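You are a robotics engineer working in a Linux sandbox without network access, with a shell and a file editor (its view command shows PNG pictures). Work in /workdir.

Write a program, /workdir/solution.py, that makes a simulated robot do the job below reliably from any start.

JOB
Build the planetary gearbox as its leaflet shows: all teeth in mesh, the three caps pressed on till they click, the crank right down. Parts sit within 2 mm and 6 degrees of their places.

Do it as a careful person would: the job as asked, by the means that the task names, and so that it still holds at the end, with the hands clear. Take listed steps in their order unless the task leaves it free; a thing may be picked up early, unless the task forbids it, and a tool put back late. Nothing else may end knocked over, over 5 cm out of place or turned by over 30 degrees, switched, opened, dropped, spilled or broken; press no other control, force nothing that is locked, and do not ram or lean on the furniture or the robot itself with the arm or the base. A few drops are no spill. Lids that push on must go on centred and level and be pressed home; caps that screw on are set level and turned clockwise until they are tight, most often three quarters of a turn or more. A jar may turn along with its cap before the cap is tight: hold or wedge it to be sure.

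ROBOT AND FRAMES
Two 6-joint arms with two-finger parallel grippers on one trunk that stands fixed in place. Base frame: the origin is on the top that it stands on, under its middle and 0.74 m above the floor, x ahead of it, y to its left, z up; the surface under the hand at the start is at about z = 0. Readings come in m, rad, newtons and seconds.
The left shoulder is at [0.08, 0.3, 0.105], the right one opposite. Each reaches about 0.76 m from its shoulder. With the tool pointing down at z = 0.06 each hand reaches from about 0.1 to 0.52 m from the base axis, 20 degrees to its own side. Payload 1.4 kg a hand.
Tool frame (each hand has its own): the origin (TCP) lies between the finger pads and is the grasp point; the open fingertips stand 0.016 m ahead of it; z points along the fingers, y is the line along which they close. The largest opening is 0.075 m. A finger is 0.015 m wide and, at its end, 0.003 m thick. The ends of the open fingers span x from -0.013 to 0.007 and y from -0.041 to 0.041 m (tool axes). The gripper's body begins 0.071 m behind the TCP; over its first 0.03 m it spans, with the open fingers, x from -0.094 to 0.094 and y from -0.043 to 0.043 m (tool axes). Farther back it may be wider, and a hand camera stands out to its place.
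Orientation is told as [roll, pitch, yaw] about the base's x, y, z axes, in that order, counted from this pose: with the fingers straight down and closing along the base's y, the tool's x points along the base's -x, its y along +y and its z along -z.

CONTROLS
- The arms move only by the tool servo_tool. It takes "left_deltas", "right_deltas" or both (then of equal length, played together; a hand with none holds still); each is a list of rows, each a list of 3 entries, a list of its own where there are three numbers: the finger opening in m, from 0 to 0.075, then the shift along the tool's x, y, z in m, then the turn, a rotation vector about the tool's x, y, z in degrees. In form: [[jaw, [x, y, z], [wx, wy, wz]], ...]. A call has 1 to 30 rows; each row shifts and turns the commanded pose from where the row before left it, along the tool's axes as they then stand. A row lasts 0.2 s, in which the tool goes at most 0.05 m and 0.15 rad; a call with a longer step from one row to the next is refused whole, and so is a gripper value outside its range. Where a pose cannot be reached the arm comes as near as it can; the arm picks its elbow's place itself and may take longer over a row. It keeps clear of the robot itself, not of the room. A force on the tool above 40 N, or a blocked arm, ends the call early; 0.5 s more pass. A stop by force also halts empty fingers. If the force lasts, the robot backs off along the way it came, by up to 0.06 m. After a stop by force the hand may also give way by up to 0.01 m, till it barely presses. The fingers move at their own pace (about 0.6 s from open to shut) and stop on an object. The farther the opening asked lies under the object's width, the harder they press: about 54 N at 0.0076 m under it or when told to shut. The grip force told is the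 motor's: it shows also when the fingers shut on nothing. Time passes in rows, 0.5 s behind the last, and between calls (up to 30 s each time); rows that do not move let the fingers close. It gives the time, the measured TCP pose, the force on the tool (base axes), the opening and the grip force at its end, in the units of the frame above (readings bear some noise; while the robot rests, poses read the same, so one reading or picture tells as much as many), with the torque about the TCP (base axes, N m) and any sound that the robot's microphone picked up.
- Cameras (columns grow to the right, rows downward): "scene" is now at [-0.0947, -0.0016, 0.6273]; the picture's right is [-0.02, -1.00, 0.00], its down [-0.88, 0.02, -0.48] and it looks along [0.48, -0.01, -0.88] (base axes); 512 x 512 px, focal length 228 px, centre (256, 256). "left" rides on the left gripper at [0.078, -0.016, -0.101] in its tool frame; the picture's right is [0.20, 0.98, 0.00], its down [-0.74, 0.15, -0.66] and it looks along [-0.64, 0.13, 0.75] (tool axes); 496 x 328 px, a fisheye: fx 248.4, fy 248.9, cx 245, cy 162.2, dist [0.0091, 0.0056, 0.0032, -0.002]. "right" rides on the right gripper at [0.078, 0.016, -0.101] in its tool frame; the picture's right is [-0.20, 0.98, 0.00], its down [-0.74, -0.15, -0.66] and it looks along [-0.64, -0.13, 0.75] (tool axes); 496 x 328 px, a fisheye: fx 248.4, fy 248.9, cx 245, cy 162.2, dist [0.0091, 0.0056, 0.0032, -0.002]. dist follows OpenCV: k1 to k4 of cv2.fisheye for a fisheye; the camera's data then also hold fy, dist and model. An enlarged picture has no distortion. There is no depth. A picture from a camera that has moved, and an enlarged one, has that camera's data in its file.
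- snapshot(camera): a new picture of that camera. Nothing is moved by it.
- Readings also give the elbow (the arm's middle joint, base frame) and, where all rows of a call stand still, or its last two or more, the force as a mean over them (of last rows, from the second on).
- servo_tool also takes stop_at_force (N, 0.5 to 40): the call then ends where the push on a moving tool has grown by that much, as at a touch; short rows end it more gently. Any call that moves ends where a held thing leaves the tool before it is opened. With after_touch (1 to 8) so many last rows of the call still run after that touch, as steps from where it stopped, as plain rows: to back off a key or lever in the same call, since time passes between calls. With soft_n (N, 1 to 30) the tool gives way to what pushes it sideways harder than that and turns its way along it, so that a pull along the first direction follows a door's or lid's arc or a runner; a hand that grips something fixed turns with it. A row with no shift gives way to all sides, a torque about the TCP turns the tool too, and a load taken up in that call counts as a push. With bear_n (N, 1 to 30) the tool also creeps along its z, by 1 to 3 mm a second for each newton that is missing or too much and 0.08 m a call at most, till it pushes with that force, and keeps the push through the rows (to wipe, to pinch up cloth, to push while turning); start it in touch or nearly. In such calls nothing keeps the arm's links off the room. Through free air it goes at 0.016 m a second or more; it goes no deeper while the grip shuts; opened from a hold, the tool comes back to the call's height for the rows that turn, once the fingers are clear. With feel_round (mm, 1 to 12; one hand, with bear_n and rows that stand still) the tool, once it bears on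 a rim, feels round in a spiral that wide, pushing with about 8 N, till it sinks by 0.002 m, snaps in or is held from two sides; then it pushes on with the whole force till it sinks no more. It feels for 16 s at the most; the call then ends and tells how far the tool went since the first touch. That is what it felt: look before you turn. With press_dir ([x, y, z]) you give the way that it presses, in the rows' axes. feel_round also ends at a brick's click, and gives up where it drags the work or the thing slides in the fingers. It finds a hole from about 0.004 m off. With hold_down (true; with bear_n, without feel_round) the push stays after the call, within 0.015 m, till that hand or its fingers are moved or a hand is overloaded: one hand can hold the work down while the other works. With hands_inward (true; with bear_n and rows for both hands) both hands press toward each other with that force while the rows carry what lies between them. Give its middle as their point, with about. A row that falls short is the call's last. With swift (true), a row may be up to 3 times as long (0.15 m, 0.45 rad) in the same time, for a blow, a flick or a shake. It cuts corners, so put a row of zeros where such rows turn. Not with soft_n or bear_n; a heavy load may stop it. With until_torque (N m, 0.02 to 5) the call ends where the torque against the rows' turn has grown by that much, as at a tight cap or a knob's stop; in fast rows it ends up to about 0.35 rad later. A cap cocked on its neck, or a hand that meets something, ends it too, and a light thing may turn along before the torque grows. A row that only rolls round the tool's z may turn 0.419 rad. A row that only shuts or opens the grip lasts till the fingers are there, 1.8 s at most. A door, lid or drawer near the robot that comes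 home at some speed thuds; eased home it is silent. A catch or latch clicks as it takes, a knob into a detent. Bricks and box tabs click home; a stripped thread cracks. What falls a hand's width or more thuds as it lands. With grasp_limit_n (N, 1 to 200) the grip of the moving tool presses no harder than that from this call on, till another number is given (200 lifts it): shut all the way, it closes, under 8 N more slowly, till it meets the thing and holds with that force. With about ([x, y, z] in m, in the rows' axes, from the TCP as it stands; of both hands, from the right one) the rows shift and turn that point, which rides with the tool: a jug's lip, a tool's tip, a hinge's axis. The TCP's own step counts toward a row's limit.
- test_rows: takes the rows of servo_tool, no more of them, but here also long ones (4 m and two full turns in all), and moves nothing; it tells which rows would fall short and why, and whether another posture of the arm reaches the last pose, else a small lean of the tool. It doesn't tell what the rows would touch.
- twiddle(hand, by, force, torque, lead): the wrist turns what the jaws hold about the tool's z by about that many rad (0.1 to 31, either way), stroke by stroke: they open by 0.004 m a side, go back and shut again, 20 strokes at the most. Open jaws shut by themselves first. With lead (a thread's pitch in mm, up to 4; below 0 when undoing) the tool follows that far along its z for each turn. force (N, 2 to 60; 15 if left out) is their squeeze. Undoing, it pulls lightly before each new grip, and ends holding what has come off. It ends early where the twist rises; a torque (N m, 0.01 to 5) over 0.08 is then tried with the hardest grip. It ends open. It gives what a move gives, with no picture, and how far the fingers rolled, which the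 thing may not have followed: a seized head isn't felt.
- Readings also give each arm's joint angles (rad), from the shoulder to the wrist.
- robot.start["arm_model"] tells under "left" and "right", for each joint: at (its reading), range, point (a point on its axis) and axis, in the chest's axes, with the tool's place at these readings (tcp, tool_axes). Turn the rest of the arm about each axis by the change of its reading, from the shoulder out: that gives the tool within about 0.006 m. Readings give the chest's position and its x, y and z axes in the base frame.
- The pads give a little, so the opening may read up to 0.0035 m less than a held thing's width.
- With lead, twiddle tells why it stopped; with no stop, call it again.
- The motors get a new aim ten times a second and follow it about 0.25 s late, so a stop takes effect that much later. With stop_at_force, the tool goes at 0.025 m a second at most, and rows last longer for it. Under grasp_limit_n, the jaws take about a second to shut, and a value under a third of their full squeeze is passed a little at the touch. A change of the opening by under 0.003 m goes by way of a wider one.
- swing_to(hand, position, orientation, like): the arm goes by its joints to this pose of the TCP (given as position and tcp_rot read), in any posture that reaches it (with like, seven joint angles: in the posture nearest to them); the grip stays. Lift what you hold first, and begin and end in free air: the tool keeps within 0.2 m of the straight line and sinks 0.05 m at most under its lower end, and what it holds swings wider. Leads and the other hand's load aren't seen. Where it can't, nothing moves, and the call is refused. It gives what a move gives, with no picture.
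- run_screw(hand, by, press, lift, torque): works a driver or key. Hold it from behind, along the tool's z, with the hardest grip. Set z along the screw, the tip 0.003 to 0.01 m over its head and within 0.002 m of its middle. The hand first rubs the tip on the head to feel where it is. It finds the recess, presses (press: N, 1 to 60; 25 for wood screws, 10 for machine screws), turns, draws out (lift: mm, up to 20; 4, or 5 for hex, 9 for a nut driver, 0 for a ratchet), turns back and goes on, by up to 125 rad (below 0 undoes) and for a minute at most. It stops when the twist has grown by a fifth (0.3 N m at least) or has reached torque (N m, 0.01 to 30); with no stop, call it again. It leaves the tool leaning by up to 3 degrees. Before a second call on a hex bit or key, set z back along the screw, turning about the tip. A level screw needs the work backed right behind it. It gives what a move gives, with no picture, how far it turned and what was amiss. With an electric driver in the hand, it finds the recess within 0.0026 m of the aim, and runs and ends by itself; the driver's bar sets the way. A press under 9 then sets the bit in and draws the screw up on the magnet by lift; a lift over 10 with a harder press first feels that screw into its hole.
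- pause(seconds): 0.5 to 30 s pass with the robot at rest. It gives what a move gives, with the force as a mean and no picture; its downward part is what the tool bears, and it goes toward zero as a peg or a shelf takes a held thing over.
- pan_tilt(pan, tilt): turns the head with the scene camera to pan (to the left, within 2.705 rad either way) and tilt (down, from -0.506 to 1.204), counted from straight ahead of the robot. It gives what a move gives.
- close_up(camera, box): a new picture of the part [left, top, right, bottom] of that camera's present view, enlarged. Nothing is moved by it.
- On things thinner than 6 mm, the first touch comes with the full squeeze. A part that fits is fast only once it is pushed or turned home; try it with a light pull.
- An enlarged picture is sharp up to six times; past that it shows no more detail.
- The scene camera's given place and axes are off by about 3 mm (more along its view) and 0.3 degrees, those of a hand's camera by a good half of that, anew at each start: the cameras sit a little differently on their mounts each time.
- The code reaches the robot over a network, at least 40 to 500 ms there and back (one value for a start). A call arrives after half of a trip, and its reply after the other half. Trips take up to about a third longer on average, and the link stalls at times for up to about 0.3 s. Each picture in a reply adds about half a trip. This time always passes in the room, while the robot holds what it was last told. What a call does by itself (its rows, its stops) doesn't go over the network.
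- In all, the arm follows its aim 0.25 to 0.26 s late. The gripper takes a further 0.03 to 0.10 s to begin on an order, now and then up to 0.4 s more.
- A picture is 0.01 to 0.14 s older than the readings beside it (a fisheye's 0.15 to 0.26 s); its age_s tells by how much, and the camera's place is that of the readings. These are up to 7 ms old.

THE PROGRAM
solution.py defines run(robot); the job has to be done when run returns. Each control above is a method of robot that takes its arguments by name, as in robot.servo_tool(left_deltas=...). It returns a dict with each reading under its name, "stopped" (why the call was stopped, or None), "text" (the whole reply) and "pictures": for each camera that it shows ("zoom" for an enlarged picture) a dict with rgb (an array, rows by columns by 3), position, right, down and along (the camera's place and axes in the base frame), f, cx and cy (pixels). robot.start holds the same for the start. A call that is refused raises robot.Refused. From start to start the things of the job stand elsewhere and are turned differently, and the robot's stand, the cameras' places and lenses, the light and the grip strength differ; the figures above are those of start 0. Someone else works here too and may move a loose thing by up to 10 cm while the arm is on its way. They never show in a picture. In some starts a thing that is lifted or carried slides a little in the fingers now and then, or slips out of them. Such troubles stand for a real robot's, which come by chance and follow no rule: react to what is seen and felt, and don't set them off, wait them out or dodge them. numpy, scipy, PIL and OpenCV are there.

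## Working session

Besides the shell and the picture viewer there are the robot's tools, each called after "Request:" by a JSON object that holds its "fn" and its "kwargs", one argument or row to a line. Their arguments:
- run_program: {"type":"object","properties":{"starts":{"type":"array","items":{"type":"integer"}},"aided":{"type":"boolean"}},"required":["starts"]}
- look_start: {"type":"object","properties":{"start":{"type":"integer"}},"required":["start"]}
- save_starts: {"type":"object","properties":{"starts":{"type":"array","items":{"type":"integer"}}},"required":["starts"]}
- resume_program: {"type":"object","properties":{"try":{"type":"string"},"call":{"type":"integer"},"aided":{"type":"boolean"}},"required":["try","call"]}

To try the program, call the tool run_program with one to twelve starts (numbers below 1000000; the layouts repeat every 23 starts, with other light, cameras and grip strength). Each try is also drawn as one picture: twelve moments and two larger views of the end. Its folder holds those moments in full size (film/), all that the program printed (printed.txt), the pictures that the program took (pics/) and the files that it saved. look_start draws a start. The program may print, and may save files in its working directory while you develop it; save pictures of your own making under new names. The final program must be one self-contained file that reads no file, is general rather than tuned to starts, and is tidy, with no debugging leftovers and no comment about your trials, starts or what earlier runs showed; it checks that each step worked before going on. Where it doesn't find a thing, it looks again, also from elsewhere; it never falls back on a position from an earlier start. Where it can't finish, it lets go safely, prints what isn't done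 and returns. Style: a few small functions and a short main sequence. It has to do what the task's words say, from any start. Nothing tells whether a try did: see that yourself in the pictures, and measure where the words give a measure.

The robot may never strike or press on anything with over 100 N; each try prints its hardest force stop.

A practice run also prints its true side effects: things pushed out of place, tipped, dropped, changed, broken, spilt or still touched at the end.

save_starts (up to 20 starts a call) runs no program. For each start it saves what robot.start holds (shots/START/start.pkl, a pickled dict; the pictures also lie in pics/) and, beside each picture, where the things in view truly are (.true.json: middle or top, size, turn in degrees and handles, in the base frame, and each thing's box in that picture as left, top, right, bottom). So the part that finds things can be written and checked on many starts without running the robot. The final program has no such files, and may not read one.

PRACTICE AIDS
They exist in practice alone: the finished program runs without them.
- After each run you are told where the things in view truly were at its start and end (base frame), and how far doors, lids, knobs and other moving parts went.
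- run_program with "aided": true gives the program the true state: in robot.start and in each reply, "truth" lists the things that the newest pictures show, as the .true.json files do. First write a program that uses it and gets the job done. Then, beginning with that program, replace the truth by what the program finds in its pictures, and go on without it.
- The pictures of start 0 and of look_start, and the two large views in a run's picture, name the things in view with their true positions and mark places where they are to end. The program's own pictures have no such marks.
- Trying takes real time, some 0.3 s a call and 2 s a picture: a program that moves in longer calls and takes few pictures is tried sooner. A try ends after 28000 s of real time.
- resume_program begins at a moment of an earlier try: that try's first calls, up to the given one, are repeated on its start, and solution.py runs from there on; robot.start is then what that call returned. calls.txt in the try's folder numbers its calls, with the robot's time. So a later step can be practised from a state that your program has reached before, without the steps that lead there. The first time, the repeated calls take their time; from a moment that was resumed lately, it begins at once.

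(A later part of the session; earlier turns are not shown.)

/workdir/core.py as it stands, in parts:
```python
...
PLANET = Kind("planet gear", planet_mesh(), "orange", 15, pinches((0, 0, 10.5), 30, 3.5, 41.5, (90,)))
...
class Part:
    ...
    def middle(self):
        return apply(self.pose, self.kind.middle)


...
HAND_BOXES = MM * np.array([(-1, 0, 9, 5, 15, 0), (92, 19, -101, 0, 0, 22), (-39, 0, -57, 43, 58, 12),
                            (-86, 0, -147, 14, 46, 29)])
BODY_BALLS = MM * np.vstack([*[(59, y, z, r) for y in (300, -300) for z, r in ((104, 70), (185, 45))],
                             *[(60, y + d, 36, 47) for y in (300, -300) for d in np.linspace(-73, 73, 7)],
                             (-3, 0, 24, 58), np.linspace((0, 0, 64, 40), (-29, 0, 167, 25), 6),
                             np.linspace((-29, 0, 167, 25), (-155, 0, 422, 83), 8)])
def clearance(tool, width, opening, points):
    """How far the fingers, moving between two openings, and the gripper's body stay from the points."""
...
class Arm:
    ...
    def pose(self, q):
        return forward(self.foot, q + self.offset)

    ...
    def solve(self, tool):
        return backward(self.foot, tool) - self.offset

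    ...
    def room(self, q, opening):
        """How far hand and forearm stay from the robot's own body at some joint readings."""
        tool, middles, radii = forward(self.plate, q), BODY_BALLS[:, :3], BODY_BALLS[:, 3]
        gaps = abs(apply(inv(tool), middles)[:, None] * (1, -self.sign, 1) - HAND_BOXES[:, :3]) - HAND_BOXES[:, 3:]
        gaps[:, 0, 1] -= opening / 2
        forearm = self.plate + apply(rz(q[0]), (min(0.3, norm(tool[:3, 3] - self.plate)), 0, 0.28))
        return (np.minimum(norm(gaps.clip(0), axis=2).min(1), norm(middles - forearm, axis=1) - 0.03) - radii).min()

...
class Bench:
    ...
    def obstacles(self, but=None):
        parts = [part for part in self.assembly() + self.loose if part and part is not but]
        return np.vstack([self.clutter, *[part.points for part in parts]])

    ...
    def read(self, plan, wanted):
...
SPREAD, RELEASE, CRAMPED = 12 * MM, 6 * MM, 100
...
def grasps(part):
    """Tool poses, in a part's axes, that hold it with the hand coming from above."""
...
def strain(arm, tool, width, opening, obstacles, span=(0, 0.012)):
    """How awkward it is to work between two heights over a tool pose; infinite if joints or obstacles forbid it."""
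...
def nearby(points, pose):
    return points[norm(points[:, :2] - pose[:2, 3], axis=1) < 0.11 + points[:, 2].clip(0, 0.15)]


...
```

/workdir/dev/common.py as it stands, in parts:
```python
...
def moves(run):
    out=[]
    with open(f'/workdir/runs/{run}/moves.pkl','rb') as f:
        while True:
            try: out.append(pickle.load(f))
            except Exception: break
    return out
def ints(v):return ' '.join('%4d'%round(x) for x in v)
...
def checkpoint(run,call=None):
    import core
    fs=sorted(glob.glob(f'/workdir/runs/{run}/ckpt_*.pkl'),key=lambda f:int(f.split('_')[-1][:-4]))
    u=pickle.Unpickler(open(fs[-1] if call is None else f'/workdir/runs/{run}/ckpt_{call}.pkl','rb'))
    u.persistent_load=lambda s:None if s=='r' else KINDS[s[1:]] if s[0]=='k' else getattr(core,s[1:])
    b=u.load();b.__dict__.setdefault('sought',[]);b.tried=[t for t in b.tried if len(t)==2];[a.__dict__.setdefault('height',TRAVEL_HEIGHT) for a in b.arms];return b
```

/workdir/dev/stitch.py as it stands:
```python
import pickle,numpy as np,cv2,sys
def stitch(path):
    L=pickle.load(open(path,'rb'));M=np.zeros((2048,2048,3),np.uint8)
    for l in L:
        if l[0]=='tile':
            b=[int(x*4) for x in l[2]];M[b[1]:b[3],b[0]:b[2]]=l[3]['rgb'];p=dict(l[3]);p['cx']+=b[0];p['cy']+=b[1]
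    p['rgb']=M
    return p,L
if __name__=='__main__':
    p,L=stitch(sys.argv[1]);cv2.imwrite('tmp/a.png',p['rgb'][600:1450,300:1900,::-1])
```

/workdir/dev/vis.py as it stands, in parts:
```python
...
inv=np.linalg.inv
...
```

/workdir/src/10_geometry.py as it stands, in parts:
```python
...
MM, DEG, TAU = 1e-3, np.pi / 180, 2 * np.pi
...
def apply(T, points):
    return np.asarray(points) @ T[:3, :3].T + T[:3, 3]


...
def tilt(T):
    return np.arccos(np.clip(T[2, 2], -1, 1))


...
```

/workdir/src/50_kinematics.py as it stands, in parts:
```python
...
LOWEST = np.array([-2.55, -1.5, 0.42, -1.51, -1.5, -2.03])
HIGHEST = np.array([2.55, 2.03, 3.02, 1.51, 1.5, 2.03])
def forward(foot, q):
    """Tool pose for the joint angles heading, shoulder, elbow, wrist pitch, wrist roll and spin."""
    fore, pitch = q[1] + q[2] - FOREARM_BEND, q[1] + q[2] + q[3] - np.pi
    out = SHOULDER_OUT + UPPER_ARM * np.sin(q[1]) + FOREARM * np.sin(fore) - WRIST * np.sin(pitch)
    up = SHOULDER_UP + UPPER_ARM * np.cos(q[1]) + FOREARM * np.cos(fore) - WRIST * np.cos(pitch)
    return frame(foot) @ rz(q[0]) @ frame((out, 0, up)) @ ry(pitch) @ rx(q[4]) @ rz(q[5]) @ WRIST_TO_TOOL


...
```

View /workdir/tmp/a.png

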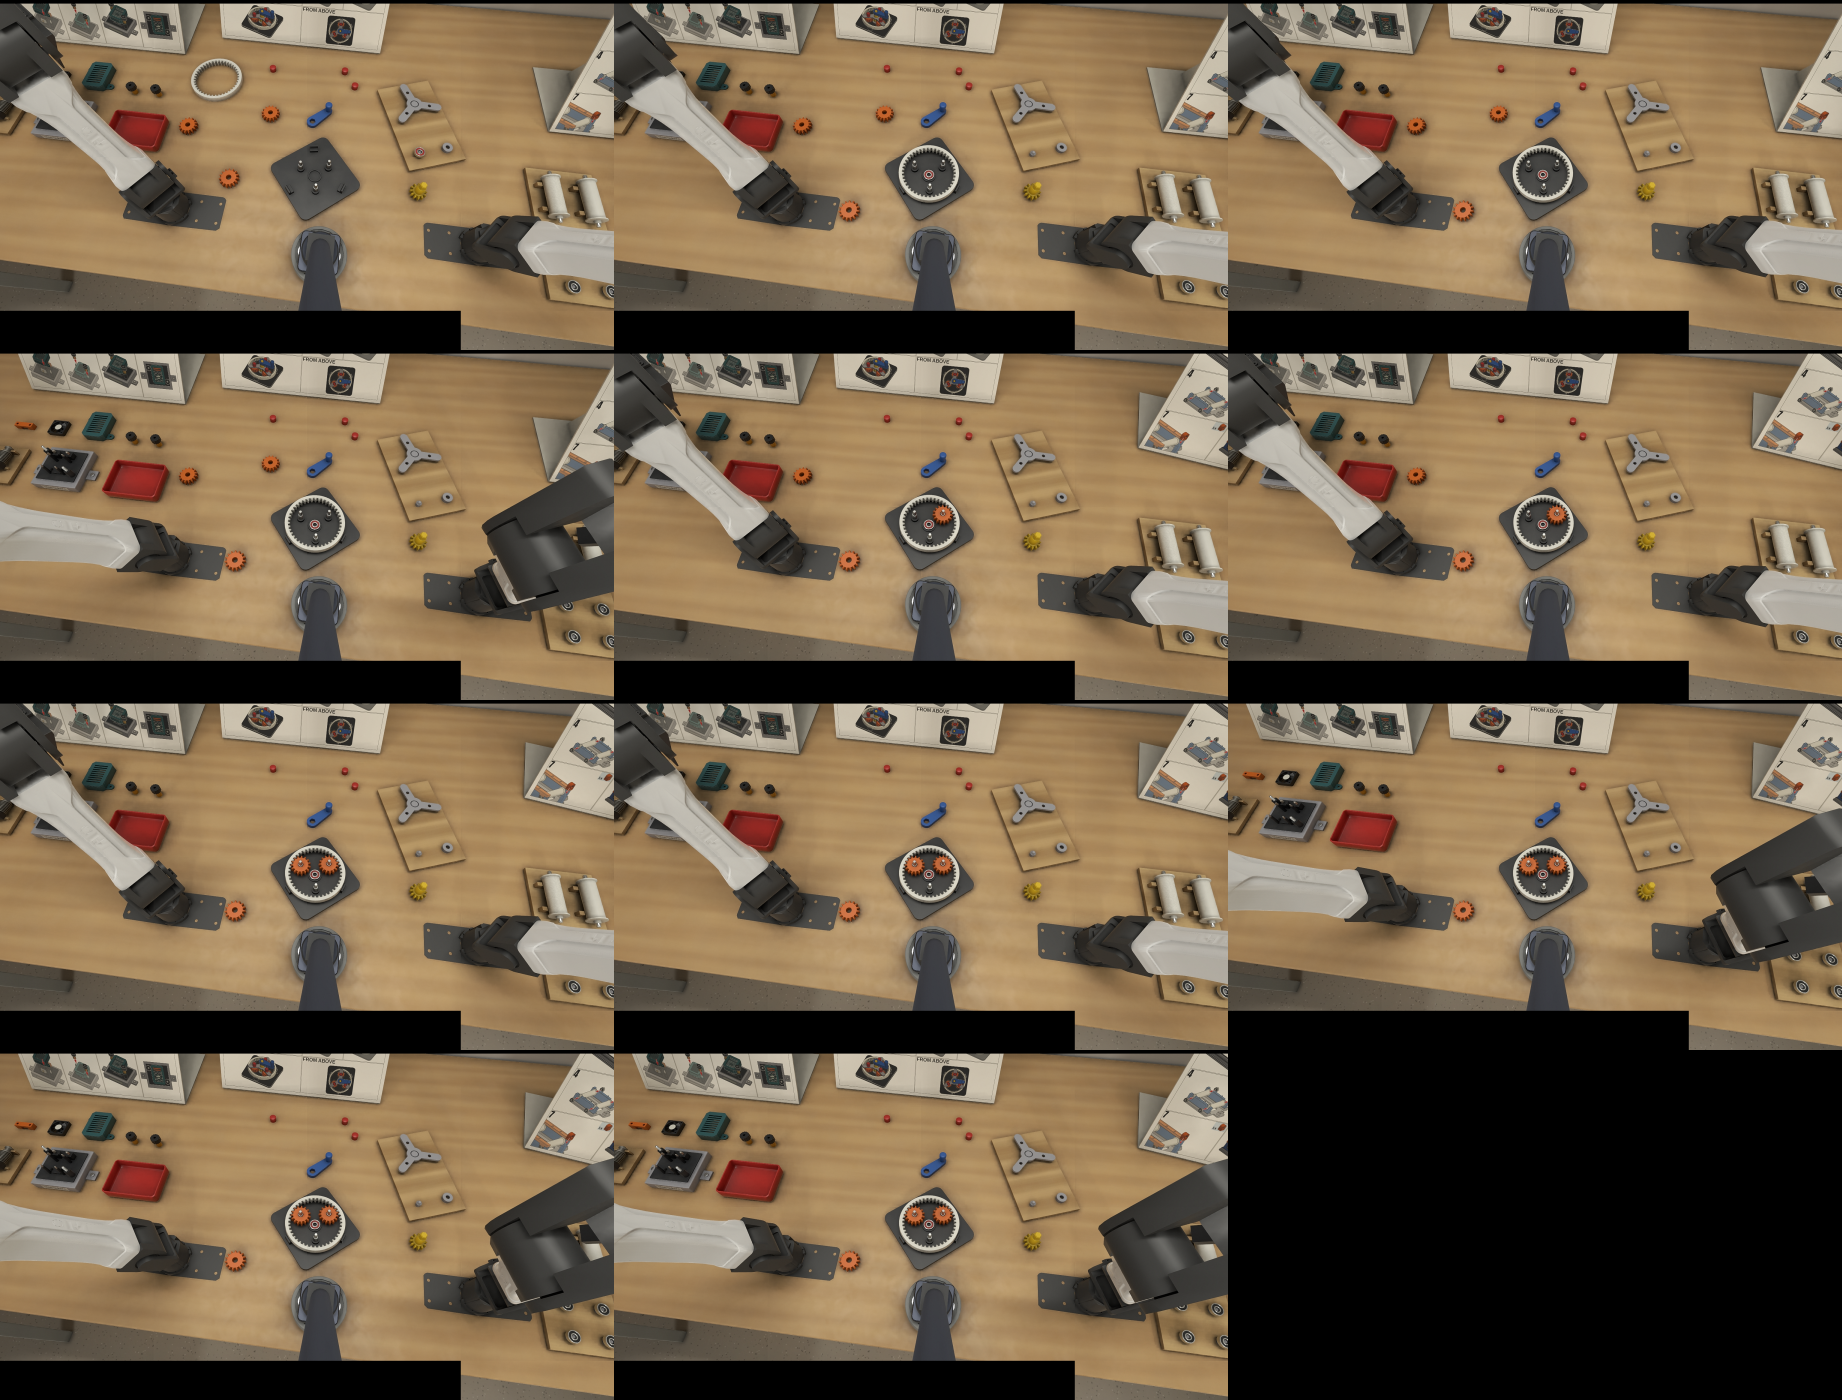

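```bash
cd /workdir && export OMP_NUM_THREADS=1 OPENBLAS_NUM_THREADS=1 && cat > dev/t34.py <<'E'
from common import *
import re
def parts(side,q,opening):
    sign=1 if side=='left' else -1
    plate=np.array([.06,.3*sign,0])
    tool, middles, radii = forward(plate, q), BODY_BALLS[:, :3], BODY_BALLS[:, 3]
    gaps = abs(apply(inv(tool), middles)[:, None] * (1, -sign, 1) - HAND_BOXES[:, :3]) - HAND_BOXES[:, 3:]
    gaps[:, 0, 1] -= opening / 2
    d=norm(gaps.clip(0), axis=2)-radii[:,None]
    return ' '.join('%s:%.0f(b%d)'%(n,d[:,k].min()*1e3,d[:,k].argmin()) for k,n in enumerate(['tip','cam','slide','wrist'])),tool
for run in sys.argv[1:]:
  for c,st,side,aim,q,bias,r in moves(run):
    t=[l for l in r['text'].split('\n') if 'out of reach' in l or 'blocked' in l]
    if t:
        g=r[side+'_finger_gap']
        a,T=parts(side,aim,g);b,U=parts(side,q,g)
        print(run,c,side,'gap%.0f'%(g*1e3),'aim',ints(T[:3,3]*1e3),a,'| got',ints(U[:3,3]*1e3),b,'|',t[0][-90:])
E
python3 dev/t34.py 027_start116 027_start96; for f in dev/selfc5.py dev/selfc6.py dev/selfc7.py dev/t24.py dev/t25.py; do echo "== $f"; cat $f; done
```

```text
027_start116 223 right gap38 aim   59  162   27 tip:10(b4) cam:13(b20) slide:7(b0) wrist:42(b0) | got   62  162   38 tip:8(b4) cam:17(b20) slide:8(b0) wrist:43(b1) |  arm can: row 2 (row 2: the arm would meet the robot's body; short by 0.007 m and 0.0 rad)
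027_start116 255 right gap38 aim   66  162   29 tip:10(b4) cam:45(b18) slide:6(b0) wrist:43(b1) | got   68  162   37 tip:9(b4) cam:50(b18) slide:7(b0) wrist:43(b1) |  arm can: row 2 (row 2: the arm would meet the robot's body; short by 0.004 m and 0.0 rad)
027_start116 369 right gap38 aim   60  162   29 tip:10(b4) cam:14(b20) slide:7(b0) wrist:43(b1) | got   59  162   35 tip:9(b4) cam:15(b20) slide:8(b0) wrist:43(b1) |  arm can: row 2 (row 2: the arm would meet the robot's body; short by 0.006 m and 0.0 rad)
027_start116 408 right gap38 aim   72  162   28 tip:11(b4) cam:49(b18) slide:7(b0) wrist:43(b0) | got   70  163   40 tip:8(b4) cam:52(b18) slide:7(b0) wrist:42(b1) |  arm can: row 1 (row 1: the arm would meet the robot's body; short by 0.004 m and 0.0 rad)
027_start116 521 right gap38 aim   62  162   29 tip:10(b4) cam:14(b20) slide:7(b0) wrist:43(b1) | got   61  162   38 tip:8(b4) cam:16(b20) slide:8(b0) wrist:43(b1) |  arm can: row 1 (row 1: the arm would meet the robot's body; short by 0.006 m and 0.0 rad)
027_start116 567 right gap38 aim   68  162   27 tip:11(b4) cam:46(b18) slide:7(b0) wrist:42(b0) | got   68  160   31 tip:12(b4) cam:47(b18) slide:8(b0) wrist:43(b1) |  arm can: row 2 (row 2: the arm would meet the robot's body; short by 0.006 m and 0.0 rad)
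027_start116 593 right gap38 aim   57  164   31 tip:8(b4) cam:12(b20) slide:6(b0) wrist:43(b1) | got   59  161   33 tip:10(b4) cam:12(b20) slide:8(b0) wrist:44(b1) | rm can: row 1 (row 1: the arm would meet the robot's body; short by 0.005 m and 0.017 rad)
027_start116 618 right gap38 aim   65  161   27 tip:11(b4) cam:44(b18) slide:6(b0) wrist:41(b0) | got   68  167   46 tip:4(b4) cam:56(b18) slide:5(b0) wrist:41(b1) | rm can: row 1 (row 1: the arm would meet the robot's body; short by 0.011 m and 0.017 rad)
027_start116 638 left gap53 aim   78  193   49 tip:-17(b4) cam:36(b0) slide:33(b4) wrist:57(b19) | got   73  195   94 tip:11(b4) cam:22(b1) slide:52(b0) wrist:90(b21) | rm can: row 4 (row 4: the arm would meet the robot's body; short by 0.008 m and 0.035 rad)
027_start116 657 left gap53 aim   80  205   29 tip:-15(b4) cam:2(b0) slide:-8(b4) wrist:70(b0) | got   75  200   79 tip:-3(b4) cam:7(b0) slide:11(b0) wrist:99(b1) | rm can: row 3 (row 3: the arm would meet the robot's body; short by 0.017 m and 0.052 rad)
027_start96 399 left gap31 aim  270  566  147 tip:249(b10) cam:202(b0) slide:270(b10) wrist:368(b0) | got  153  105  116 tip:94(b4) cam:148(b1) slide:51(b20) wrist:-0(b24) |  arm can: row 6 (row 6: the arm would meet the robot's body; short by 0.014 m and 0.0 rad)
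== dev/selfc5.py
from selfc import *
H=np.array([[79,12,-124,90,25,-90],[-61,-110,42,93,90,-40],[-33,-53,59,28,49,-13],[-79,-55,-75,4,54,-46],[-101,-33,-200,-47,39,-95]])*MM
C=np.array([[73,-283,100,67,-299,141,45],[66,-368,41,66,-220,39,44],[21,-7,29,0,0,22,44],[3,3,68,-66,0,196,41]])*MM
P0=np.vstack([np.linspace(c[:3],c[3:6],n) for c,n in zip(C,(2,6,1,8))]);R=np.r_[np.repeat(C[:,6],(2,6,1,8)),.0455]
foot=np.array([.06,-.3,0]);M=np.diag([1,-1,1,1.])
def room(T,jaw):
    q=backward(foot,T);P=apply(inv(T),np.vstack([P0,foot+.0264*np.r_[np.cos(q[0]),np.sin(q[0]),0]+.111*UP]));o=[]
    for k,h in enumerate(H):
        d=np.maximum(h[:3]-P,P-h[3:])
        if k in(1,2):d[...,1]-=jaw/2
        o.append(norm(d.clip(0),axis=1)-R)
    return np.min(o),np.unravel_index(np.argmin(o),(5,len(R)))
arm=Arm(Fake(9),'left');arm.offset=np.array([-0.6,1,-1.1,-3,1.5,-.3])*DEG
part=Part(PLANET,frame((.036,.096,0.001)));out=[]
for g in grasps(part):
    tool=part.pose@g.pose;q=arm.solve(tool)
    if ((q<LOWEST)|(q>HIGHEST)).any():continue
    r,w=room(M@forward(arm.foot,q)@M,.054);r2,_=room(M@forward(arm.foot,arm.joints(overhead(tool)))@M,.054)
    out.append((r*1e3,r2*1e3,*w,180-tilt(tool)/DEG,*q,strain(arm,tool,g.width,g.width+SPREAD,.012,ROBOT_POINTS),*np.array(clearance(tool,g.width,.054,ROBOT_POINTS))*1e3))
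print(np.array(sorted(out,reverse=True)[:14]))
== dev/selfc6.py
from selfc import *
from scipy.optimize import least_squares
B,F,_=load();foot=np.array([.06,-.3,0])
rng=np.random.default_rng(int(sys.argv[1]))
F=[F[i] for i in rng.choice(len(F),1500,replace=False)]
def prep(Ts,jaw):
    Ts=np.array(Ts);q=np.array([backward(foot,T) for T in Ts]);return inv(Ts),np.array(jaw),np.c_[np.cos(q[:,0]),np.sin(q[:,0]),0*q[:,0]],q
free=prep([b[1] for b in B]+[f[1] for f in F],[b[0] for b in B+F]);hit=prep([b[2] for b in B],[b[0] for b in B])
# centre, half sizes, rounding
H0=np.array([[85,18,-107,5,6,17,0],[0,0,5,3,5,5,0],[-25,0,-35,20,10,10,0],[-38,0,-60,42,55,15,0],[-74,0,-150,27,36,55,0]],float)
if int(sys.argv[1])%2:H0[:,3:6]=(H0[:,3:6]-12).clip(1);H0[:,6]=[12,3,12,15,15]
p0=np.array([20,110,50, 60,43, 78,40,42, 22,50, 5,65,-66,200,40.])
def dists(x,D):
    Ti,jaw,o,q=D;x=x*MM;H=x[:H0.size].reshape(-1,7);p=x[H0.size:];out=[]
    S=np.vstack([[.06,-.3,p[3],p[4]],np.linspace([.06,-.3-p[5],p[6],p[7]],[.06,-.3+p[5],p[6],p[7]],7),[0,0,p[8],p[9]],np.linspace([p[10],0,p[11],p[14]],[p[12],0,p[13],p[14]],8)])
    P=np.concatenate([np.tile(S[:,:3],(len(Ti),1,1)),(foot+p[0]*o+p[1]*UP)[:,None]],1);R=np.r_[S[:,3],p[2]]
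    P=P@Ti[:,:3,:3].transpose(0,2,1)+Ti[:,None,:3,3]
    for k,h in enumerate(H):
        d=abs(P-h[:3])-(h[3:6] if k in(1,2) else abs(h[3:6]))
        if k in(1,2):d[...,1]-=jaw[:,None]/2
        e=norm(d.clip(0),axis=2)-R-h[6]
        out.append(np.minimum.reduceat(e,[0,1,8,9,17],axis=1))
    return np.hstack(out)/MM
x0=np.r_[H0.ravel(),p0]
def res(x,t):
    sm=lambda d:-t*np.log(np.exp(-d.clip(-60,200)/t).sum(1))
    H=x[:H0.size].reshape(-1,7)
    return np.r_[np.minimum(sm(dists(x,free)),0),1.5*np.maximum(sm(dists(x,hit)),0),0.1*(x-x0),10*H[:,3:6].clip(None,0).ravel(),10*H[1:,1]]
x=x0+rng.normal(0,1,len(x0))
for t in (3,1,.5):x=least_squares(res,x,args=(t,),loss='soft_l1',f_scale=5,max_nfev=20).x
print(np.abs(res(x,.5)).sum());print(x[:H0.size].reshape(-1,7).round());print(x[H0.size:].round())
dh=dists(x,hit);df=dists(x,free).min(1)
print('which\n',np.bincount(dh.argmin(1),minlength=25).reshape(5,-1));print('hit pct',np.percentile(dh.min(1),[50,80,90,95,98,99,100]),'free',np.percentile(df[:len(B)],[0,1,5,20,50]))
for i in np.argsort(-dh.min(1))[:12:3]:
    T=inv(hit[0][i]);print(round(dh[i].min()),divmod(dh[i].argmin(),5),ints(T[:3,3]*1e3),backward(foot,T),B[i][0])
== dev/selfc7.py
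from selfc import *
from scipy.optimize import least_squares
B,F,_=load();foot=np.array([.06,-.3,0])
rng=np.random.default_rng(int(sys.argv[1]))
F=[F[i] for i in rng.choice(len(F),1500,replace=False)]
prep=lambda Ts,jaw:(inv(np.array(Ts)),np.array(jaw))
free=prep([b[1] for b in B]+[f[1] for f in F],[b[0] for b in B+F]);hit=prep([b[2] for b in B],[b[0] for b in B])
H0=np.array([[1,0,8,6,18,3],[87,19,-103,6,6,28],[-38,0,-59,45,60,17],[-76,0,-151,31,37,51],[-30,0,-230,30,30,30]],float)
p0=np.array([62,106,64, 73,35,44, 0,26,53, 0,70,31, -50,180,31, -70,400,31.])
if int(sys.argv[1])%2:p0[9:]=[0,70,31,-25,130,31,-100,400,31]
def dists(x,D):
    Ti,jaw=D;x=x*MM;H=x[:H0.size].reshape(-1,6);p=x[H0.size:];out=[]
    m=np.insert(p[6:].reshape(-1,3),1,0,axis=1)
    S=np.vstack([[p[0],-.3,p[1],p[2]],np.linspace([.06,-.3-p[3],p[4],p[5]],[.06,-.3+p[3],p[4],p[5]],7),m[0],np.linspace(m[1],m[2],6),np.linspace(m[2],m[3],8)])
    P=S[:,:3]@Ti[:,:3,:3].transpose(0,2,1)+Ti[:,None,:3,3]
    for k,h in enumerate(H):
        d=abs(P-h[:3])-h[3:6]
        if k==0:d[...,1]-=jaw[:,None]/2
        out.append(np.minimum.reduceat(norm(d.clip(0),axis=2)-S[:,3],[0,1,8,9,15],axis=1))
    return np.hstack(out)/MM
x0=np.r_[H0.ravel(),p0]
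def res(x,t):
    sm=lambda d:-t*np.log(np.exp(-d.clip(-60,200)/t).sum(1))
    H=x[:H0.size].reshape(-1,6)
    return np.r_[np.minimum(sm(dists(x,free)),0),1.5*np.maximum(sm(dists(x,hit)),0),0.1*(x-x0),10*H[:,3:6].clip(None,0).ravel(),10*H[[0,2,3,4],1]]
x=x0+rng.normal(0,1,len(x0))
for t in (3,1,.5):x=least_squares(res,x,args=(t,),loss='soft_l1',f_scale=8,max_nfev=20).x
print(np.abs(res(x,.5)).sum());print(x[:H0.size].reshape(-1,6).round());print(x[H0.size:].round().reshape(-1,3))
dh=dists(x,hit);df=dists(x,free).min(1)
print('which\n',np.bincount(dh.argmin(1),minlength=25).reshape(5,-1));print('hit pct',np.percentile(dh.min(1),[50,80,90,95,98,99,100]),'free',np.percentile(df[:len(B)],[0,1,5,20,50]))
for i in np.argsort(-dh.min(1))[:12:3]:
    T=inv(hit[0][i]);print(round(dh[i].min()),divmod(dh[i].argmin(),5),ints(T[:3,3]*1e3),backward(foot,T),B[i][0])
== dev/t24.py
from common import *
from multiprocessing import Pool
cv2.setNumThreads(1)
def job(run):
    b=checkpoint(run,min(int(f.split('_')[-1][:-4]) for f in glob.glob(f'/workdir/runs/{run}/ckpt*')));P=Plan(panoramas(run)[0]);b.map_clutter(P)
    rng=np.random.default_rng(int(run.split('t')[-1]));out=[]
    for part in b.loose:
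        P0=part.pose;pts=b.obstacles(part);tree=KDTree(pts[:,:2]);n=0
        for _ in range(60):
            T=frame(apply(rz(rng.random()*TAU),(rng.uniform(.05,.1),0,0)))@frame((*P0[:2,3],0))@rz(rng.random()*TAU)
            if part.kind is SUN:T=T@rx(rng.choice([28,108])*DEG)
            part.pose=T;part.pose=raised(T,-part.points[:,2].min());xy=part.points[::10,:2]
            if tree.query(xy)[0].min()<.008 or min(norm(xy-c,axis=1).min() for c in ((.06,.3),(.06,-.3),(0,0)))<.055 or min(norm(xy-p[:2],axis=1).min() for p in b.pegs)<.05:continue
            W=ways_to_take(b,part,pts);n+=1
            c='none' if not W else 'easy' if W[0].cost<100 else 'spare' if W[0].grasp.cost>=100 and W[0].cost<200 else 'cramped'
            if W:
                a=W[0].arm;tool=part.pose@W[0].grasp.pose;Lk=a.lookout(tool);q0=a.q;a.q=np.r_[PARKING[0][a.side],1.45,0,0];got=[]
                a.follow=got.extend;a.sweep(Lk,pts[pts[:,2]>.065]);a.q=q0
                if min(a.room(q,OPEN) for q in got)<.003:c+='+route'
                up=raised(tool,part.points[:,2].max()-tool[2,3]+.022)
                if min(a.room(a.joints(moved(Lk,t*between(Lk,up))),W[0].grasp.width+SPREAD) for t in (.3,.6,1))<.002:c+='+down'
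                s=apply(inv(Lk@a.mount),part.middle);uv=a.lens['f']*np.arctan2(norm(s[:2]),s[2])*unit(s[:2])
                if abs(uv[1])>140 or uv[1]>90:c+='+unseen'
            if not P.seen[tuple(((part.middle[:2]-TABLE_CORNER)/MM).astype(int))]:c+='+offscene'
            out.append((part.kind.name,c,tuple((part.middle[:2]*1e3).astype(int).tolist()),int(run.split('t')[-1])%23))
            if n==6:break
        part.pose=P0
    return out
import collections
R=sum(Pool(2).map(job,['024_start%d'%k for k in (46,47,48,49,50,51,53,54,55,56,57)]+['023_start52']),[])
for k in KINDS:print(k,dict(collections.Counter(x[1] for x in R if x[0]==k)))
print([x for x in R if x[1] not in('easy','spare')])
== dev/t25.py
from common import *
b=checkpoint('024_start55');rng=np.random.default_rng(0);bad=0;n=0
for x,y in [(x,y) for x in np.arange(-.06,.1,.03) for y in (-.17,-.14,-.11,-.08,.08,.11,.14,.17)]:
    part=Part(PLANET,frame((x,y,0)));W=ways_to_take(b,part,np.zeros((0,3)))
    for w in [w for w in W if w.cost<140][:9:3]:
        a=w.arm;tool=part.pose@w.grasp.pose;Lk=a.lookout(tool);a.q=np.r_[PARKING[0][a.side],1.45,0,0];got=[];a.jaw=OPEN
        a.follow=got.extend;a.sweep(Lk,np.zeros((0,3)));r=[a.room(q,OPEN) for q in got];n+=1
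        if min(r)<.004:bad+=1;print('%.2f %.2f'%(x,y),a.side,round(w.cost),'room %.0f at %d/%d'%(min(r)*1e3,np.argmin(r),len(r)),got[np.argmin(r)],got[-1],'%.0f'%(r[-1]*1e3))
print(bad,n)
```

```bash
cd /workdir && cat dev/selfc.py dev/reach2.py; cat tools/table.py tools/sub.py; ls runs | sed 's/_.*//' | uniq -c | tr '\n' ' '
```

```text
from common import *
import re,collections
def load():
    B=[];F=[];why=collections.Counter()
    for f in glob.glob('/workdir/runs/022_*/reach.pkl'):
        for side,jaw,Ts,text in pickle.load(open(f,'rb')):
            if side=='left':
                M=np.diag([1,-1,1,1.]);Ts=M@Ts@M
            m=re.search(r'\(row (\d+): ([^;]*);',text)
            if not m:F+= [(jaw,T) for T in Ts[2::3]];why['free']+=1;continue
            k=int(m[1])-1;why[m[2][:30]+('early' if k<3 else '')]+=1
            if k>=3:
                F+=[(jaw,T) for T in Ts[2:k][::-3]]
                if 'meet' in m[2]:B.append((jaw,Ts[k-1],Ts[k]))
    return B,F,why
if __name__=='__main__':
    B,F,why=load();print(why,len(B),len(F))
    foot=np.array([.06,-.3,0])
    im=np.full((800,1600,3),255,np.uint8)
    for jaw,A,T in B:
        W=T@inv(WRIST_TO_TOOL);mid=(T[:3,3]+W[:3,3])/2
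        mast=norm(mid[:2])<norm(mid[:2]-foot[:2])
        c=np.zeros(3) if mast else foot
        if np.pi-tilt(T)<14*DEG:
            p=apply(inv(T),np.r_[c[:2],T[2,3]+0.1])
            z=min(1,T[2,3]/.13)
            cv2.circle(im,(int(400+800*mast+p[0]*2000),int(400+p[1]*2000)),3,(int(255*z),0,int(255*(1-z))),-1)
    for o in (400,1200):
        for r in (50,100,150):cv2.circle(im,(o,400),2*r,(0,0,0),1)
    save('/workdir/tmp/a.png',[im],1)
import re, pickle
def run(robot):
    rng=np.random.default_rng(int(abs(robot.start['left_position'][0])*1e6)+int(abs(robot.start['right_position'][2])*1e5))
    data=[]
    for side in ('right','left'):
        arm=Arm(robot,side);T0=forward(arm.foot,arm.q)
        n=0
        while n<450:
            h=-arm.sign*(rng.uniform(0.7,2.3) if rng.random()<0.65 else rng.uniform(-1.5,1))
            w=np.r_[h,rng.uniform(0.05,0.36) if abs(h)>0.9 else rng.uniform(0.03,0.15),rng.uniform(0.012,0.13),rng.normal(0,0.25),rng.normal(0,0.3),0,rng.uniform(-2,2)]
            w0=w.copy()
            if rng.random()<0.6:w0[0]=np.clip(h,-.6,.6);w0[1]=rng.uniform(0.18,0.33)+0.2*max(0,-w[4])
            else:w0[1]=rng.uniform(.17,.2) if abs(h)>0.9 else 0.3
            P=lambda w:frame(arm.foot)@rz(w[0])@frame((w[1],0,w[2]))@turn(w[3:6])@rz(w[6])@FINGERS_DOWN
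            Ts=[P(x) for x in np.linspace(w0,w,27)]
            qs=np.array([backward(arm.foot,T) for T in Ts]);ok=((qs>LOWEST)&(qs<HIGHEST)).all(1)
            if not ok[:10].all():continue
            Ts=Ts[:len(Ts) if ok.all() else np.argmin(ok)]
            wa=w0.copy();wa[0]=np.clip(wa[0],-.6,.6);wb=(wa+w0)/2
            al=[T0,P(wa),P(wb)]+Ts;jaw=float(rng.choice([0.02,0.055,0.075]))
            rows=[[jaw,s[:3].tolist(),(s[3:]/DEG).tolist()] for s in [twist(inv(a)@b) for a,b in zip(al,al[1:])]]
            try:r=robot.test_rows(**{side+'_deltas':rows})
            except robot.Refused:continue
            data.append((side,jaw,np.array(al[1:]),r['text']));n+=1
    pickle.dump(data,open('reach.pkl','wb'))
import sys,glob,re
# one line per run: per attempt  step:reach/aim/dip/lower + outcome
for d in sorted(glob.glob('/workdir/runs/%s*'%sys.argv[1]),key=lambda d:int(d.split('start')[1])):
    o=[]
    for blk in re.split(r'\n(?=\d+ [a-z])',open(d+'/dev.txt').read())[1:]:
        c=[len(re.findall(r'^   %s '%k,blk,re.M)) for k in('reach','aim','dip','lower')]
        t=re.search(r'TROUBLE (.*) #(\d+)',blk)
        o.append('%s:%s'%(blk.split()[0],'/'.join(map(str,c)) if any(c) else '')+('!%s#%s'%('-'.join(re.sub(r'\b(the|is|a|to|in|gear|are|be|it)\b|; the comm.*|the \w+ arm stopped:|stopped in row.*hand\):','',t[1]).split())[:24],t[2]) if t else ''))
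    print(d.split('start')[1],' '.join(o), 'CRASH' if 'Error' in open(d+'/dev.txt').read() else '')
"""edit helper: sub(file, old, new); fn(file, name, newtext) replaces a def/class by name"""
import re,glob
def path(f):return glob.glob(f'/workdir/src/{f}*')[0] if '/' not in f else f
def sub(f,old,new):
    p=path(f);s=open(p).read();assert s.count(old)==1,(f,old,s.count(old));open(p,'w').write(s.replace(old,new))
def fn(f,name,new):
    p=path(f);L=open(p).read().split('\n');I=[i for i,l in enumerate(L) if re.match(r'\s*(def|class) %s\b'%name,l)];assert len(I)==1,(f,name,I)
    i=I[0];ind=len(L[i])-len(L[i].lstrip());j=i+1
    while j<len(L) and (not L[j].strip() or len(L[j])-len(L[j].lstrip())>ind):j+=1
    if new.strip():
        while not L[j-1].strip():j-=1
    open(p,'w').write('\n'.join(L[:i]+(new.strip('\n').split('\n') if new.strip() else [])+L[j:]))
      1 001       1 003       1 004       2 005       1 006       1 007       8 008       3 009       2 010       1 011       2 012       2 013       4 014       1 015       2 016       2 017       2 018       1 019       4 020      12 021       3 022      12 023      12 024      12 025      12 026      12 027 
```

```bash
cd /workdir && cat > tools/movedparts.py <<'E'
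import glob,re,sys,numpy as np
n=0;m=0
for f in sorted(sum((glob.glob('/workdir/runs/%s_*/dev.txt'%r) for r in sys.argv[1:]),[])):
    L=open(f).read().split('\n');S=[l for l in L if 'survey call' in l]
    if not S or 'call 14 ' not in S[0] and 'call 1' not in S[0][:16]:continue
    first=[(k.strip(),int(x),int(y)) for k,x,y in re.findall(r"'(\w+ ?) (-?\d+) (-?\d+) t",S[0])]
    kind=None;seen=set();out=[];n+=1
    for l in L:
        g=re.match(r'(\d+) (\w+)',l)
        if g:step,kind=int(g[1]),g[2][:4]
        g=re.match(r'\s+take (\w+) (\S+) (\S+)',l)
        if g:
            p=np.array([float(g[2]),float(g[3])]);c=[(np.hypot(*(p-(x,y))),x,y) for k,x,y in first if k==kind]
            if c and min(c)[0]>38 and step not in seen:
                seen.add(step);out.append('%d%s (%d,%d)->(%d,%d) %d'%(step,kind,*min(c)[1:],*p,min(c)[0]))
    ok='built' in open(f.replace('dev.txt','printed.txt')).read()
    if out or not ok:m+=1;print(f.split('/')[-2],'OK' if ok else 'FAIL',out)
print(m,n)
E
python3 tools/movedparts.py 023 024 025 026 027
```

```text
023_start10 OK ['5sun (253,-348)->(274,209) 558']
023_start11 FAIL ['0bear (224,-327)->(218,-559) 232']
023_start26 OK ['5sun (185,-548)->(304,-588) 125']
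023_start27 OK ['5sun (291,-599)->(280,-117) 481']
023_start52 OK ['5sun (155,-485)->(170,-529) 47']
023_start7 OK ['5sun (261,-576)->(177,-467) 137']
023_start9 OK ['10cran (314,-178)->(382,-178) 68']
024_start46 FAIL ['2plan (225,161)->(263,110) 63']
024_start47 FAIL ['4plan (243,323)->(312,311) 70']
024_start48 OK ['10cran (396,-302)->(412,-362) 62']
024_start49 OK ['5sun (185,-549)->(244,-626) 97']
024_start50 OK ['5sun (300,-599)->(202,-603) 98', '10cran (440,-366)->(396,-360) 43']
024_start51 OK ['9cap (381,-64)->(358,4) 71']
024_start53 FAIL []
024_start54 OK ['6carr (274,-493)->(200,-59) 439']
024_start55 OK ['10cran (315,-177)->(160,-127) 162']
024_start56 FAIL []
025_start53 OK ['4plan (150,-85)->(176,-35) 56']
025_start55 FAIL ['0bear (170,-272)->(153,-135) 137']
025_start56 FAIL ['5sun (254,-345)->(176,-151) 208', '6carr (344,-203)->(215,31) 267', '9cap (366,27)->(159,-79) 232']
025_start71 OK ['4plan (124,-3)->(138,101) 105']
025_start72 OK ['5sun (187,-551)->(244,-645) 110']
025_start73 OK ['3plan (233,-93)->(296,-130) 73', '5sun (294,-602)->(321,-135) 467']
025_start75 OK ['9cap (457,-122)->(413,-101) 47', '10cran (474,-373)->(317,-232) 210']
025_start80 OK ['8cap (368,-141)->(260,-169) 111']
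026_start102 OK ['2plan (170,194)->(130,194) 39', '4plan (234,287)->(292,293) 58', '5sun (260,-350)->(306,-59) 293']
026_start56 OK ['5sun (255,-346)->(309,-77) 274']
026_start69 OK ['6carr (415,-253)->(245,-446) 257']
026_start70 OK ['1ring (390,300)->(316,264) 81']
026_start79 OK ['5sun (254,-348)->(326,149) 503']
027_start115 OK ['4plan (93,145)->(65,93) 58']
027_start116 FAIL ['2plan (142,203)->(76,175) 70', '3plan (142,203)->(75,175) 71', '4plan (142,203)->(76,176) 71']
027_start125 OK ['5sun (262,-347)->(342,-37) 319', '8cap (395,107)->(332,186) 101', '10cran (418,-51)->(238,47) 204']
027_start95 OK ['5sun (183,-546)->(285,-589) 110']
027_start96 OK ['5sun (300,-596)->(312,-133) 462']
027_start97 OK ['4plan (201,285)->(130,254) 76']
027_start98 OK ['1ring (387,-35)->(392,-88) 53', '5sun (159,-489)->(236,-331) 175']
027_start99 OK ['8cap (392,-239)->(382,-181) 58']
38 60
```

```bash
cd /workdir && export OMP_NUM_THREADS=1 OPENBLAS_NUM_THREADS=1 && cat > dev/t35.py <<'E'
from common import *
sys.argv=sys.argv[:1]
from t34 import parts
b=checkpoint('027_start116',332);part=min((p for p in b.loose if p.kind is PLANET),key=lambda p:p.middle[0])
pts=nearby(b.obstacles(part),part.pose);out=[]
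for g in grasps(part):
    tool=part.pose@g.pose
    for a in b.arms:
        q=a.solve(tool)
        if ((q<LOWEST-.05)|(q>HIGHEST+.05)).any():continue
        out.append((-a.room(q,g.width+SPREAD),a.side,'spare' if g.cost>=100 else '     ','lean %.0f'%(180-tilt(tool)/DEG),'cost %.1f'%(g.cost+strain(a,tool,g.width,g.width+SPREAD,pts)),parts(a.side,q,g.width+SPREAD)[0],str(q),ints(np.array(clearance(tool,g.width,g.width+SPREAD,pts))*1e3)))
for o in sorted(out)[:24]:print(*o[1:])
E
python3 dev/t35.py; grep -n -B12 -A6 TROUBLE runs/027_start96/dev.txt | cut -c1-200;  grep -n -B8 -A6 TROUBLE runs/027_start115/dev.txt | cut -c1-200
```

```text
right spare lean 40 cost inf tip:12(b4) cam:35(b18) slide:40(b0) wrist:87(b26) [1.5  0.35 1.93 0.16 0.21 0.27]   36  -10
right spare lean 30 cost inf tip:11(b4) cam:38(b18) slide:22(b0) wrist:69(b0) [1.52 0.45 1.7  0.45 0.15 0.28]   42   -1
left spare lean 40 cost inf tip:8(b4) cam:76(b0) slide:53(b4) wrist:107(b18) [-1.05  0.46  2.08  1.38 -0.19  0.13]  -11  -12
right spare lean 20 cost 123.1 tip:11(b4) cam:11(b20) slide:8(b0) wrist:43(b0) [ 1.58  0.59  1.45  0.72 -0.06 -0.15]   49    6
left spare lean 40 cost inf tip:8(b4) cam:69(b0) slide:24(b18) wrist:40(b18) [-1.3   0.49  2.04  1.41 -0.08 -0.01]  -11  -10
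right spare lean 20 cost 125.4 tip:11(b4) cam:45(b18) slide:7(b0) wrist:42(b0) [1.54 0.6  1.44 0.73 0.1  0.28]   53    7
right spare lean 40 cost inf tip:6(b4) cam:97(b18) slide:21(b0) wrist:80(b0) [1.41 0.45 1.76 0.39 0.5  0.71]   48  -12
right spare lean 41 cost inf tip:6(b4) cam:13(b18) slide:23(b0) wrist:82(b0) [ 1.7   0.41  1.83  0.3  -0.43 -0.57]   47  -23
left spare lean 30 cost inf tip:5(b4) cam:55(b0) slide:44(b4) wrist:109(b18) [-1.07  0.28  2.18  1.28 -0.17  0.16]   -7   -1
left spare lean 30 cost inf tip:4(b4) cam:44(b0) slide:28(b18) wrist:48(b18) [-1.3   0.31  2.14  1.3  -0.07 -0.  ]    4   -1
right spare lean 31 cost inf tip:4(b4) cam:22(b18) slide:5(b0) wrist:55(b1) [ 1.65  0.5   1.62  0.55 -0.31 -0.58]   51   -8
right spare lean 30 cost inf tip:4(b4) cam:97(b18) slide:3(b0) wrist:53(b1) [1.47 0.53 1.57 0.62 0.36 0.72]   63   -1
left spare lean 1 cost 237.0 tip:3(b4) cam:5(b0) slide:14(b4) wrist:116(b20) [-1.17 -0.27  2.49  1.01 -0.06  0.29]   42   43
left spare lean 20 cost 234.7 tip:2(b4) cam:35(b0) slide:34(b4) wrist:112(b19) [-1.1   0.1   2.28  1.18 -0.14  0.2 ]   10   12
left spare lean 20 cost 236.6 tip:2(b4) cam:19(b0) slide:34(b4) wrist:55(b19) [-1.3   0.13  2.25  1.2  -0.07  0.  ]   17    6
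left spare lean 10 cost 236.8 tip:2(b4) cam:18(b0) slide:24(b4) wrist:113(b19) [-1.13 -0.08  2.38  1.09 -0.11  0.24]   26   28
right spare lean 40 cost inf tip:0(b4) cam:51(b0) slide:37(b4) wrist:141(b4) [ 1.2   0.71  1.55  0.76  0.69 -1.7 ]   -8  -16
left spare lean 10 cost 236.6 tip:4(b4) cam:-0(b0) slide:5(b4) wrist:104(b0) [-1.24 -0.47  2.59  0.95  0.01  0.35]   57   40
left spare lean 40 cost inf tip:-0(b4) cam:80(b0) slide:45(b4) wrist:146(b4) [-0.81  0.39  2.17  1.33 -0.3   0.27]   -8  -16
right spare lean 30 cost inf tip:-2(b4) cam:37(b0) slide:30(b4) wrist:135(b4) [ 1.26  0.68  1.5   0.84  0.52 -1.75]   -1   -4
left spare lean 10 cost 254.1 tip:-2(b4) cam:38(b0) slide:-0(b4) wrist:82(b0) [-1.16 -0.5   2.6   1.    0.06  0.69]   46   39
right spare lean 10 cost 247.8 tip:12(b4) cam:28(b19) slide:-2(b0) wrist:15(b0) [ 1.57  0.77  1.14  1.02 -0.03 -0.15]   52   23
right spare lean 10 cost 255.1 tip:-3(b4) cam:24(b0) slide:-1(b4) wrist:81(b0) [ 1.5   0.81  1.07  1.29 -0.16 -1.98]   46   39
right spare lean 1 cost 255.5 tip:-3(b4) cam:54(b0) slide:6(b4) wrist:43(b22) [ 1.69  0.71  1.27  1.13 -0.    2.03]   39   42
81-   reach #112 [-0.1 1.3 0.8 | -0.1 0.3 -0.1] F 1.2 0.0 1.1 g30.1 s 0.70 0.77
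82-   reach #113 [0.4 -0.8 1.9 | 0.0 0.3 0.0] F 0.7 -1.0 -0.3 g30.1 s 0.70 0.77
83-   reach #114 [-0.3 -0.7 1.3 | -0.0 0.1 0.1] F 1.0 -1.6 -0.1 g30.1 s 0.69 0.77
84-   reach #115 [-0.4 -1.3 0.4 | 0.0 -0.0 0.1] F 1.4 0.0 0.1 g30.1 s 0.69 0.77
85-5 sun gear call 359 t504 cpu45
86-   find #118 sun gear ['312.4 -133.4 33.0 t111 s0.80']
87-  take left 312.4 -133.4 33.0 tilt 111 lean 70 off 0.0 0.0 0.0 0.0 0.0 0.0 foot 0.0 0.0 0.0
88-   reach #119 [-27.2 -4.1 -30.1 | -0.0 0.4 -0.1] F 0.9 -1.4 1.6 g29.8 s 0.76 0.77
89-   reach #120 [-1.7 0.4 1.8 | -0.1 -0.2 -0.1] F -0.9 0.9 0.6 g29.8 s 0.71 0.77
90-   reach #121 [0.5 0.3 1.5 | -0.1 -0.2 0.2] F 1.1 -2.0 -0.3 g29.8 s 0.71 0.77
91-   reach #122 [0.5 0.1 0.5 | -0.1 0.0 0.0] F -0.2 -1.0 -1.5 g29.8 s 0.72 0.77
92-5 sun gear call 397 t587 cpu55
93:TROUBLE the left arm stopped: out of reach #124 call 399 play<follow<sweep<travel<park<approach<go_to
94-  survey call 412 ['base 270 -267 t0', 'sun  234 -31 t27', 'carr 366 -472 t1', 'cap 439 -129 t0', 'cap 464 -194 t0', 'cap 456 -300 t0', 'cran 440 -363 t0']
95-5 sun gear call 412 t603 cpu64
96-   find #125 sun gear ['225.3 -33.6 1.5 t27 s0.80']
97-  take right 225.3 -33.6 1.5 tilt 27 lean 10 off -0.8 0.4 0.3 1.7 2.5 1.6 foot 15.9 -2.3 0.5
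98-   reach #126 [6.6 6.3 -26.0 | -0.0 0.3 -0.1] F 1.5 -0.1 0.1 g30.4 s 0.74 0.77
99-   reach #127 [-0.6 1.6 -0.4 | 0.1 -0.0 -0.0] F -0.4 0.2 0.4 g30.4 s 0.74 0.77
11-   dip #14 [-0.1 0.0 -3.4 | 0.4 1.0 0.0] F -2.2 -0.7 2.2 g20.6 s 0.80 0.82
12-   sits #16 [-0.4 0.1 -0.7 | -0.1 -0.1 -0.0] F 1.0 -1.0 -1.5 g74.4 s 0.80 0.83
13-1 ring gear call 62 t110 cpu16
14-   find #17 ring gear ['419.2 118.1 1.7 t1 s0.88']
15-   find #18 ring gear ['421.7 124.3 -0.4 t1 s0.88']
16-   find #19 ring gear ['418.2 129.3 0.7 t0 s0.86']
17-   find #20 ring gear ['420.2 126.2 -0.5 t0 s0.88']
18-   find #21 ring gear ['417.2 129.7 -0.3 t0 s0.86']
19:TROUBLE no hand gets above the ring gear #21 call 80 go_to
20-  survey call 91 ['base 238 -60 t0', 'ring 421 129 t0', 'plan 94 145 t0', 'plan 204 76 t0', 'plan 223 168 t0', 'sun  241 -234 t27', 'carr 417 -253 t0', 'cap 412 4 t0', 'cap 359 -19 t0', 'cap 483 28
21-1 ring gear call 91 t162 cpu32
22-   find #22 ring gear ['419.5 127.6 -0.1 t0 s0.88']
23-  take left 419.5 127.6 -0.1 tilt 0 lean 0 off -0.3 0.4 -0.1 0.8 1.3 0.4 foot -0.5 4.3 1.6
24-   reach #23 [1.7 2.1 -16.9 | 0.1 0.5 0.0] F -0.8 -0.3 0.9 g22.4 s 0.79 0.83
25-   reach #24 [-0.5 -1.0 2.2 | 0.1 0.2 -0.0] F 0.9 -0.9 -0.7 g22.4 s 0.79 0.83
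--
64-   aim #81 [0.4 -0.6 3.4 | 0.8 -0.1 -0.2] F 1.1 -0.8 -0.4 g40.4 s 0.72 0.79
65-   dip #83 [0.3 -0.9 0.3 | 1.0 -0.1 -0.2] F -1.5 2.2 1.4 g40.4 s 0.72 0.80
66-   bear #83 [0.0 0.0 0.0 | 0.0 0.0 0.0] F -1.0 2.3 -0.1 g40.4 s 0.72 0.80
67-   dip #85 [0.3 0.3 -7.9 | 1.6 0.5 -2.0] F 0.7 -1.3 0.1 g40.4 s 0.69 0.75
68-   sits #87 [0.0 0.4 -0.3 | 0.1 -0.1 -1.6] F -0.1 -0.2 -0.1 g75.0 s 0.74 0.74
69-4 planet gear call 269 t446 cpu44
70-   find #88 planet gear ['93.6 145.7 0.4 t0 s0.89']
71-  take left 93.6 145.7 0.4 tilt 0 lean 0 off -0.4 0.3 0.1 0.8 1.5 0.7 foot 1.6 4.5 -0.2
72:TROUBLE the planet gear is not where it was #89 call 276 track<track<take<take
73-  survey call 289 ['base 238 -60 t0', 'plan 69 87 t0', 'sun  241 -234 t27', 'carr 417 -253 t0', 'cap 348 -19 t0', 'cap 412 4 t0', 'cap 473 27 t0', 'cran 430 -128 t1']
74-4 planet gear call 289 t470 cpu54
75-   find #90 planet gear ['65.4 93.3 1.8 t1 s0.90']
76-  take right 65.4 93.3 1.8 tilt 1 lean 0 off -0.1 1.9 -0.0 3.5 0.4 0.2 foot 14.7 -1.7 2.0
77-   reach #91 [-2.8 2.0 -13.8 | -0.2 -0.3 0.2] F -0.1 -0.3 0.3 g53.6 s 0.68 0.74
78-   reach #92 [-1.3 0.3 -13.4 | 0.0 0.0 0.0] F -0.4 1.9 0.1 g53.6 s 0.67 0.74
```

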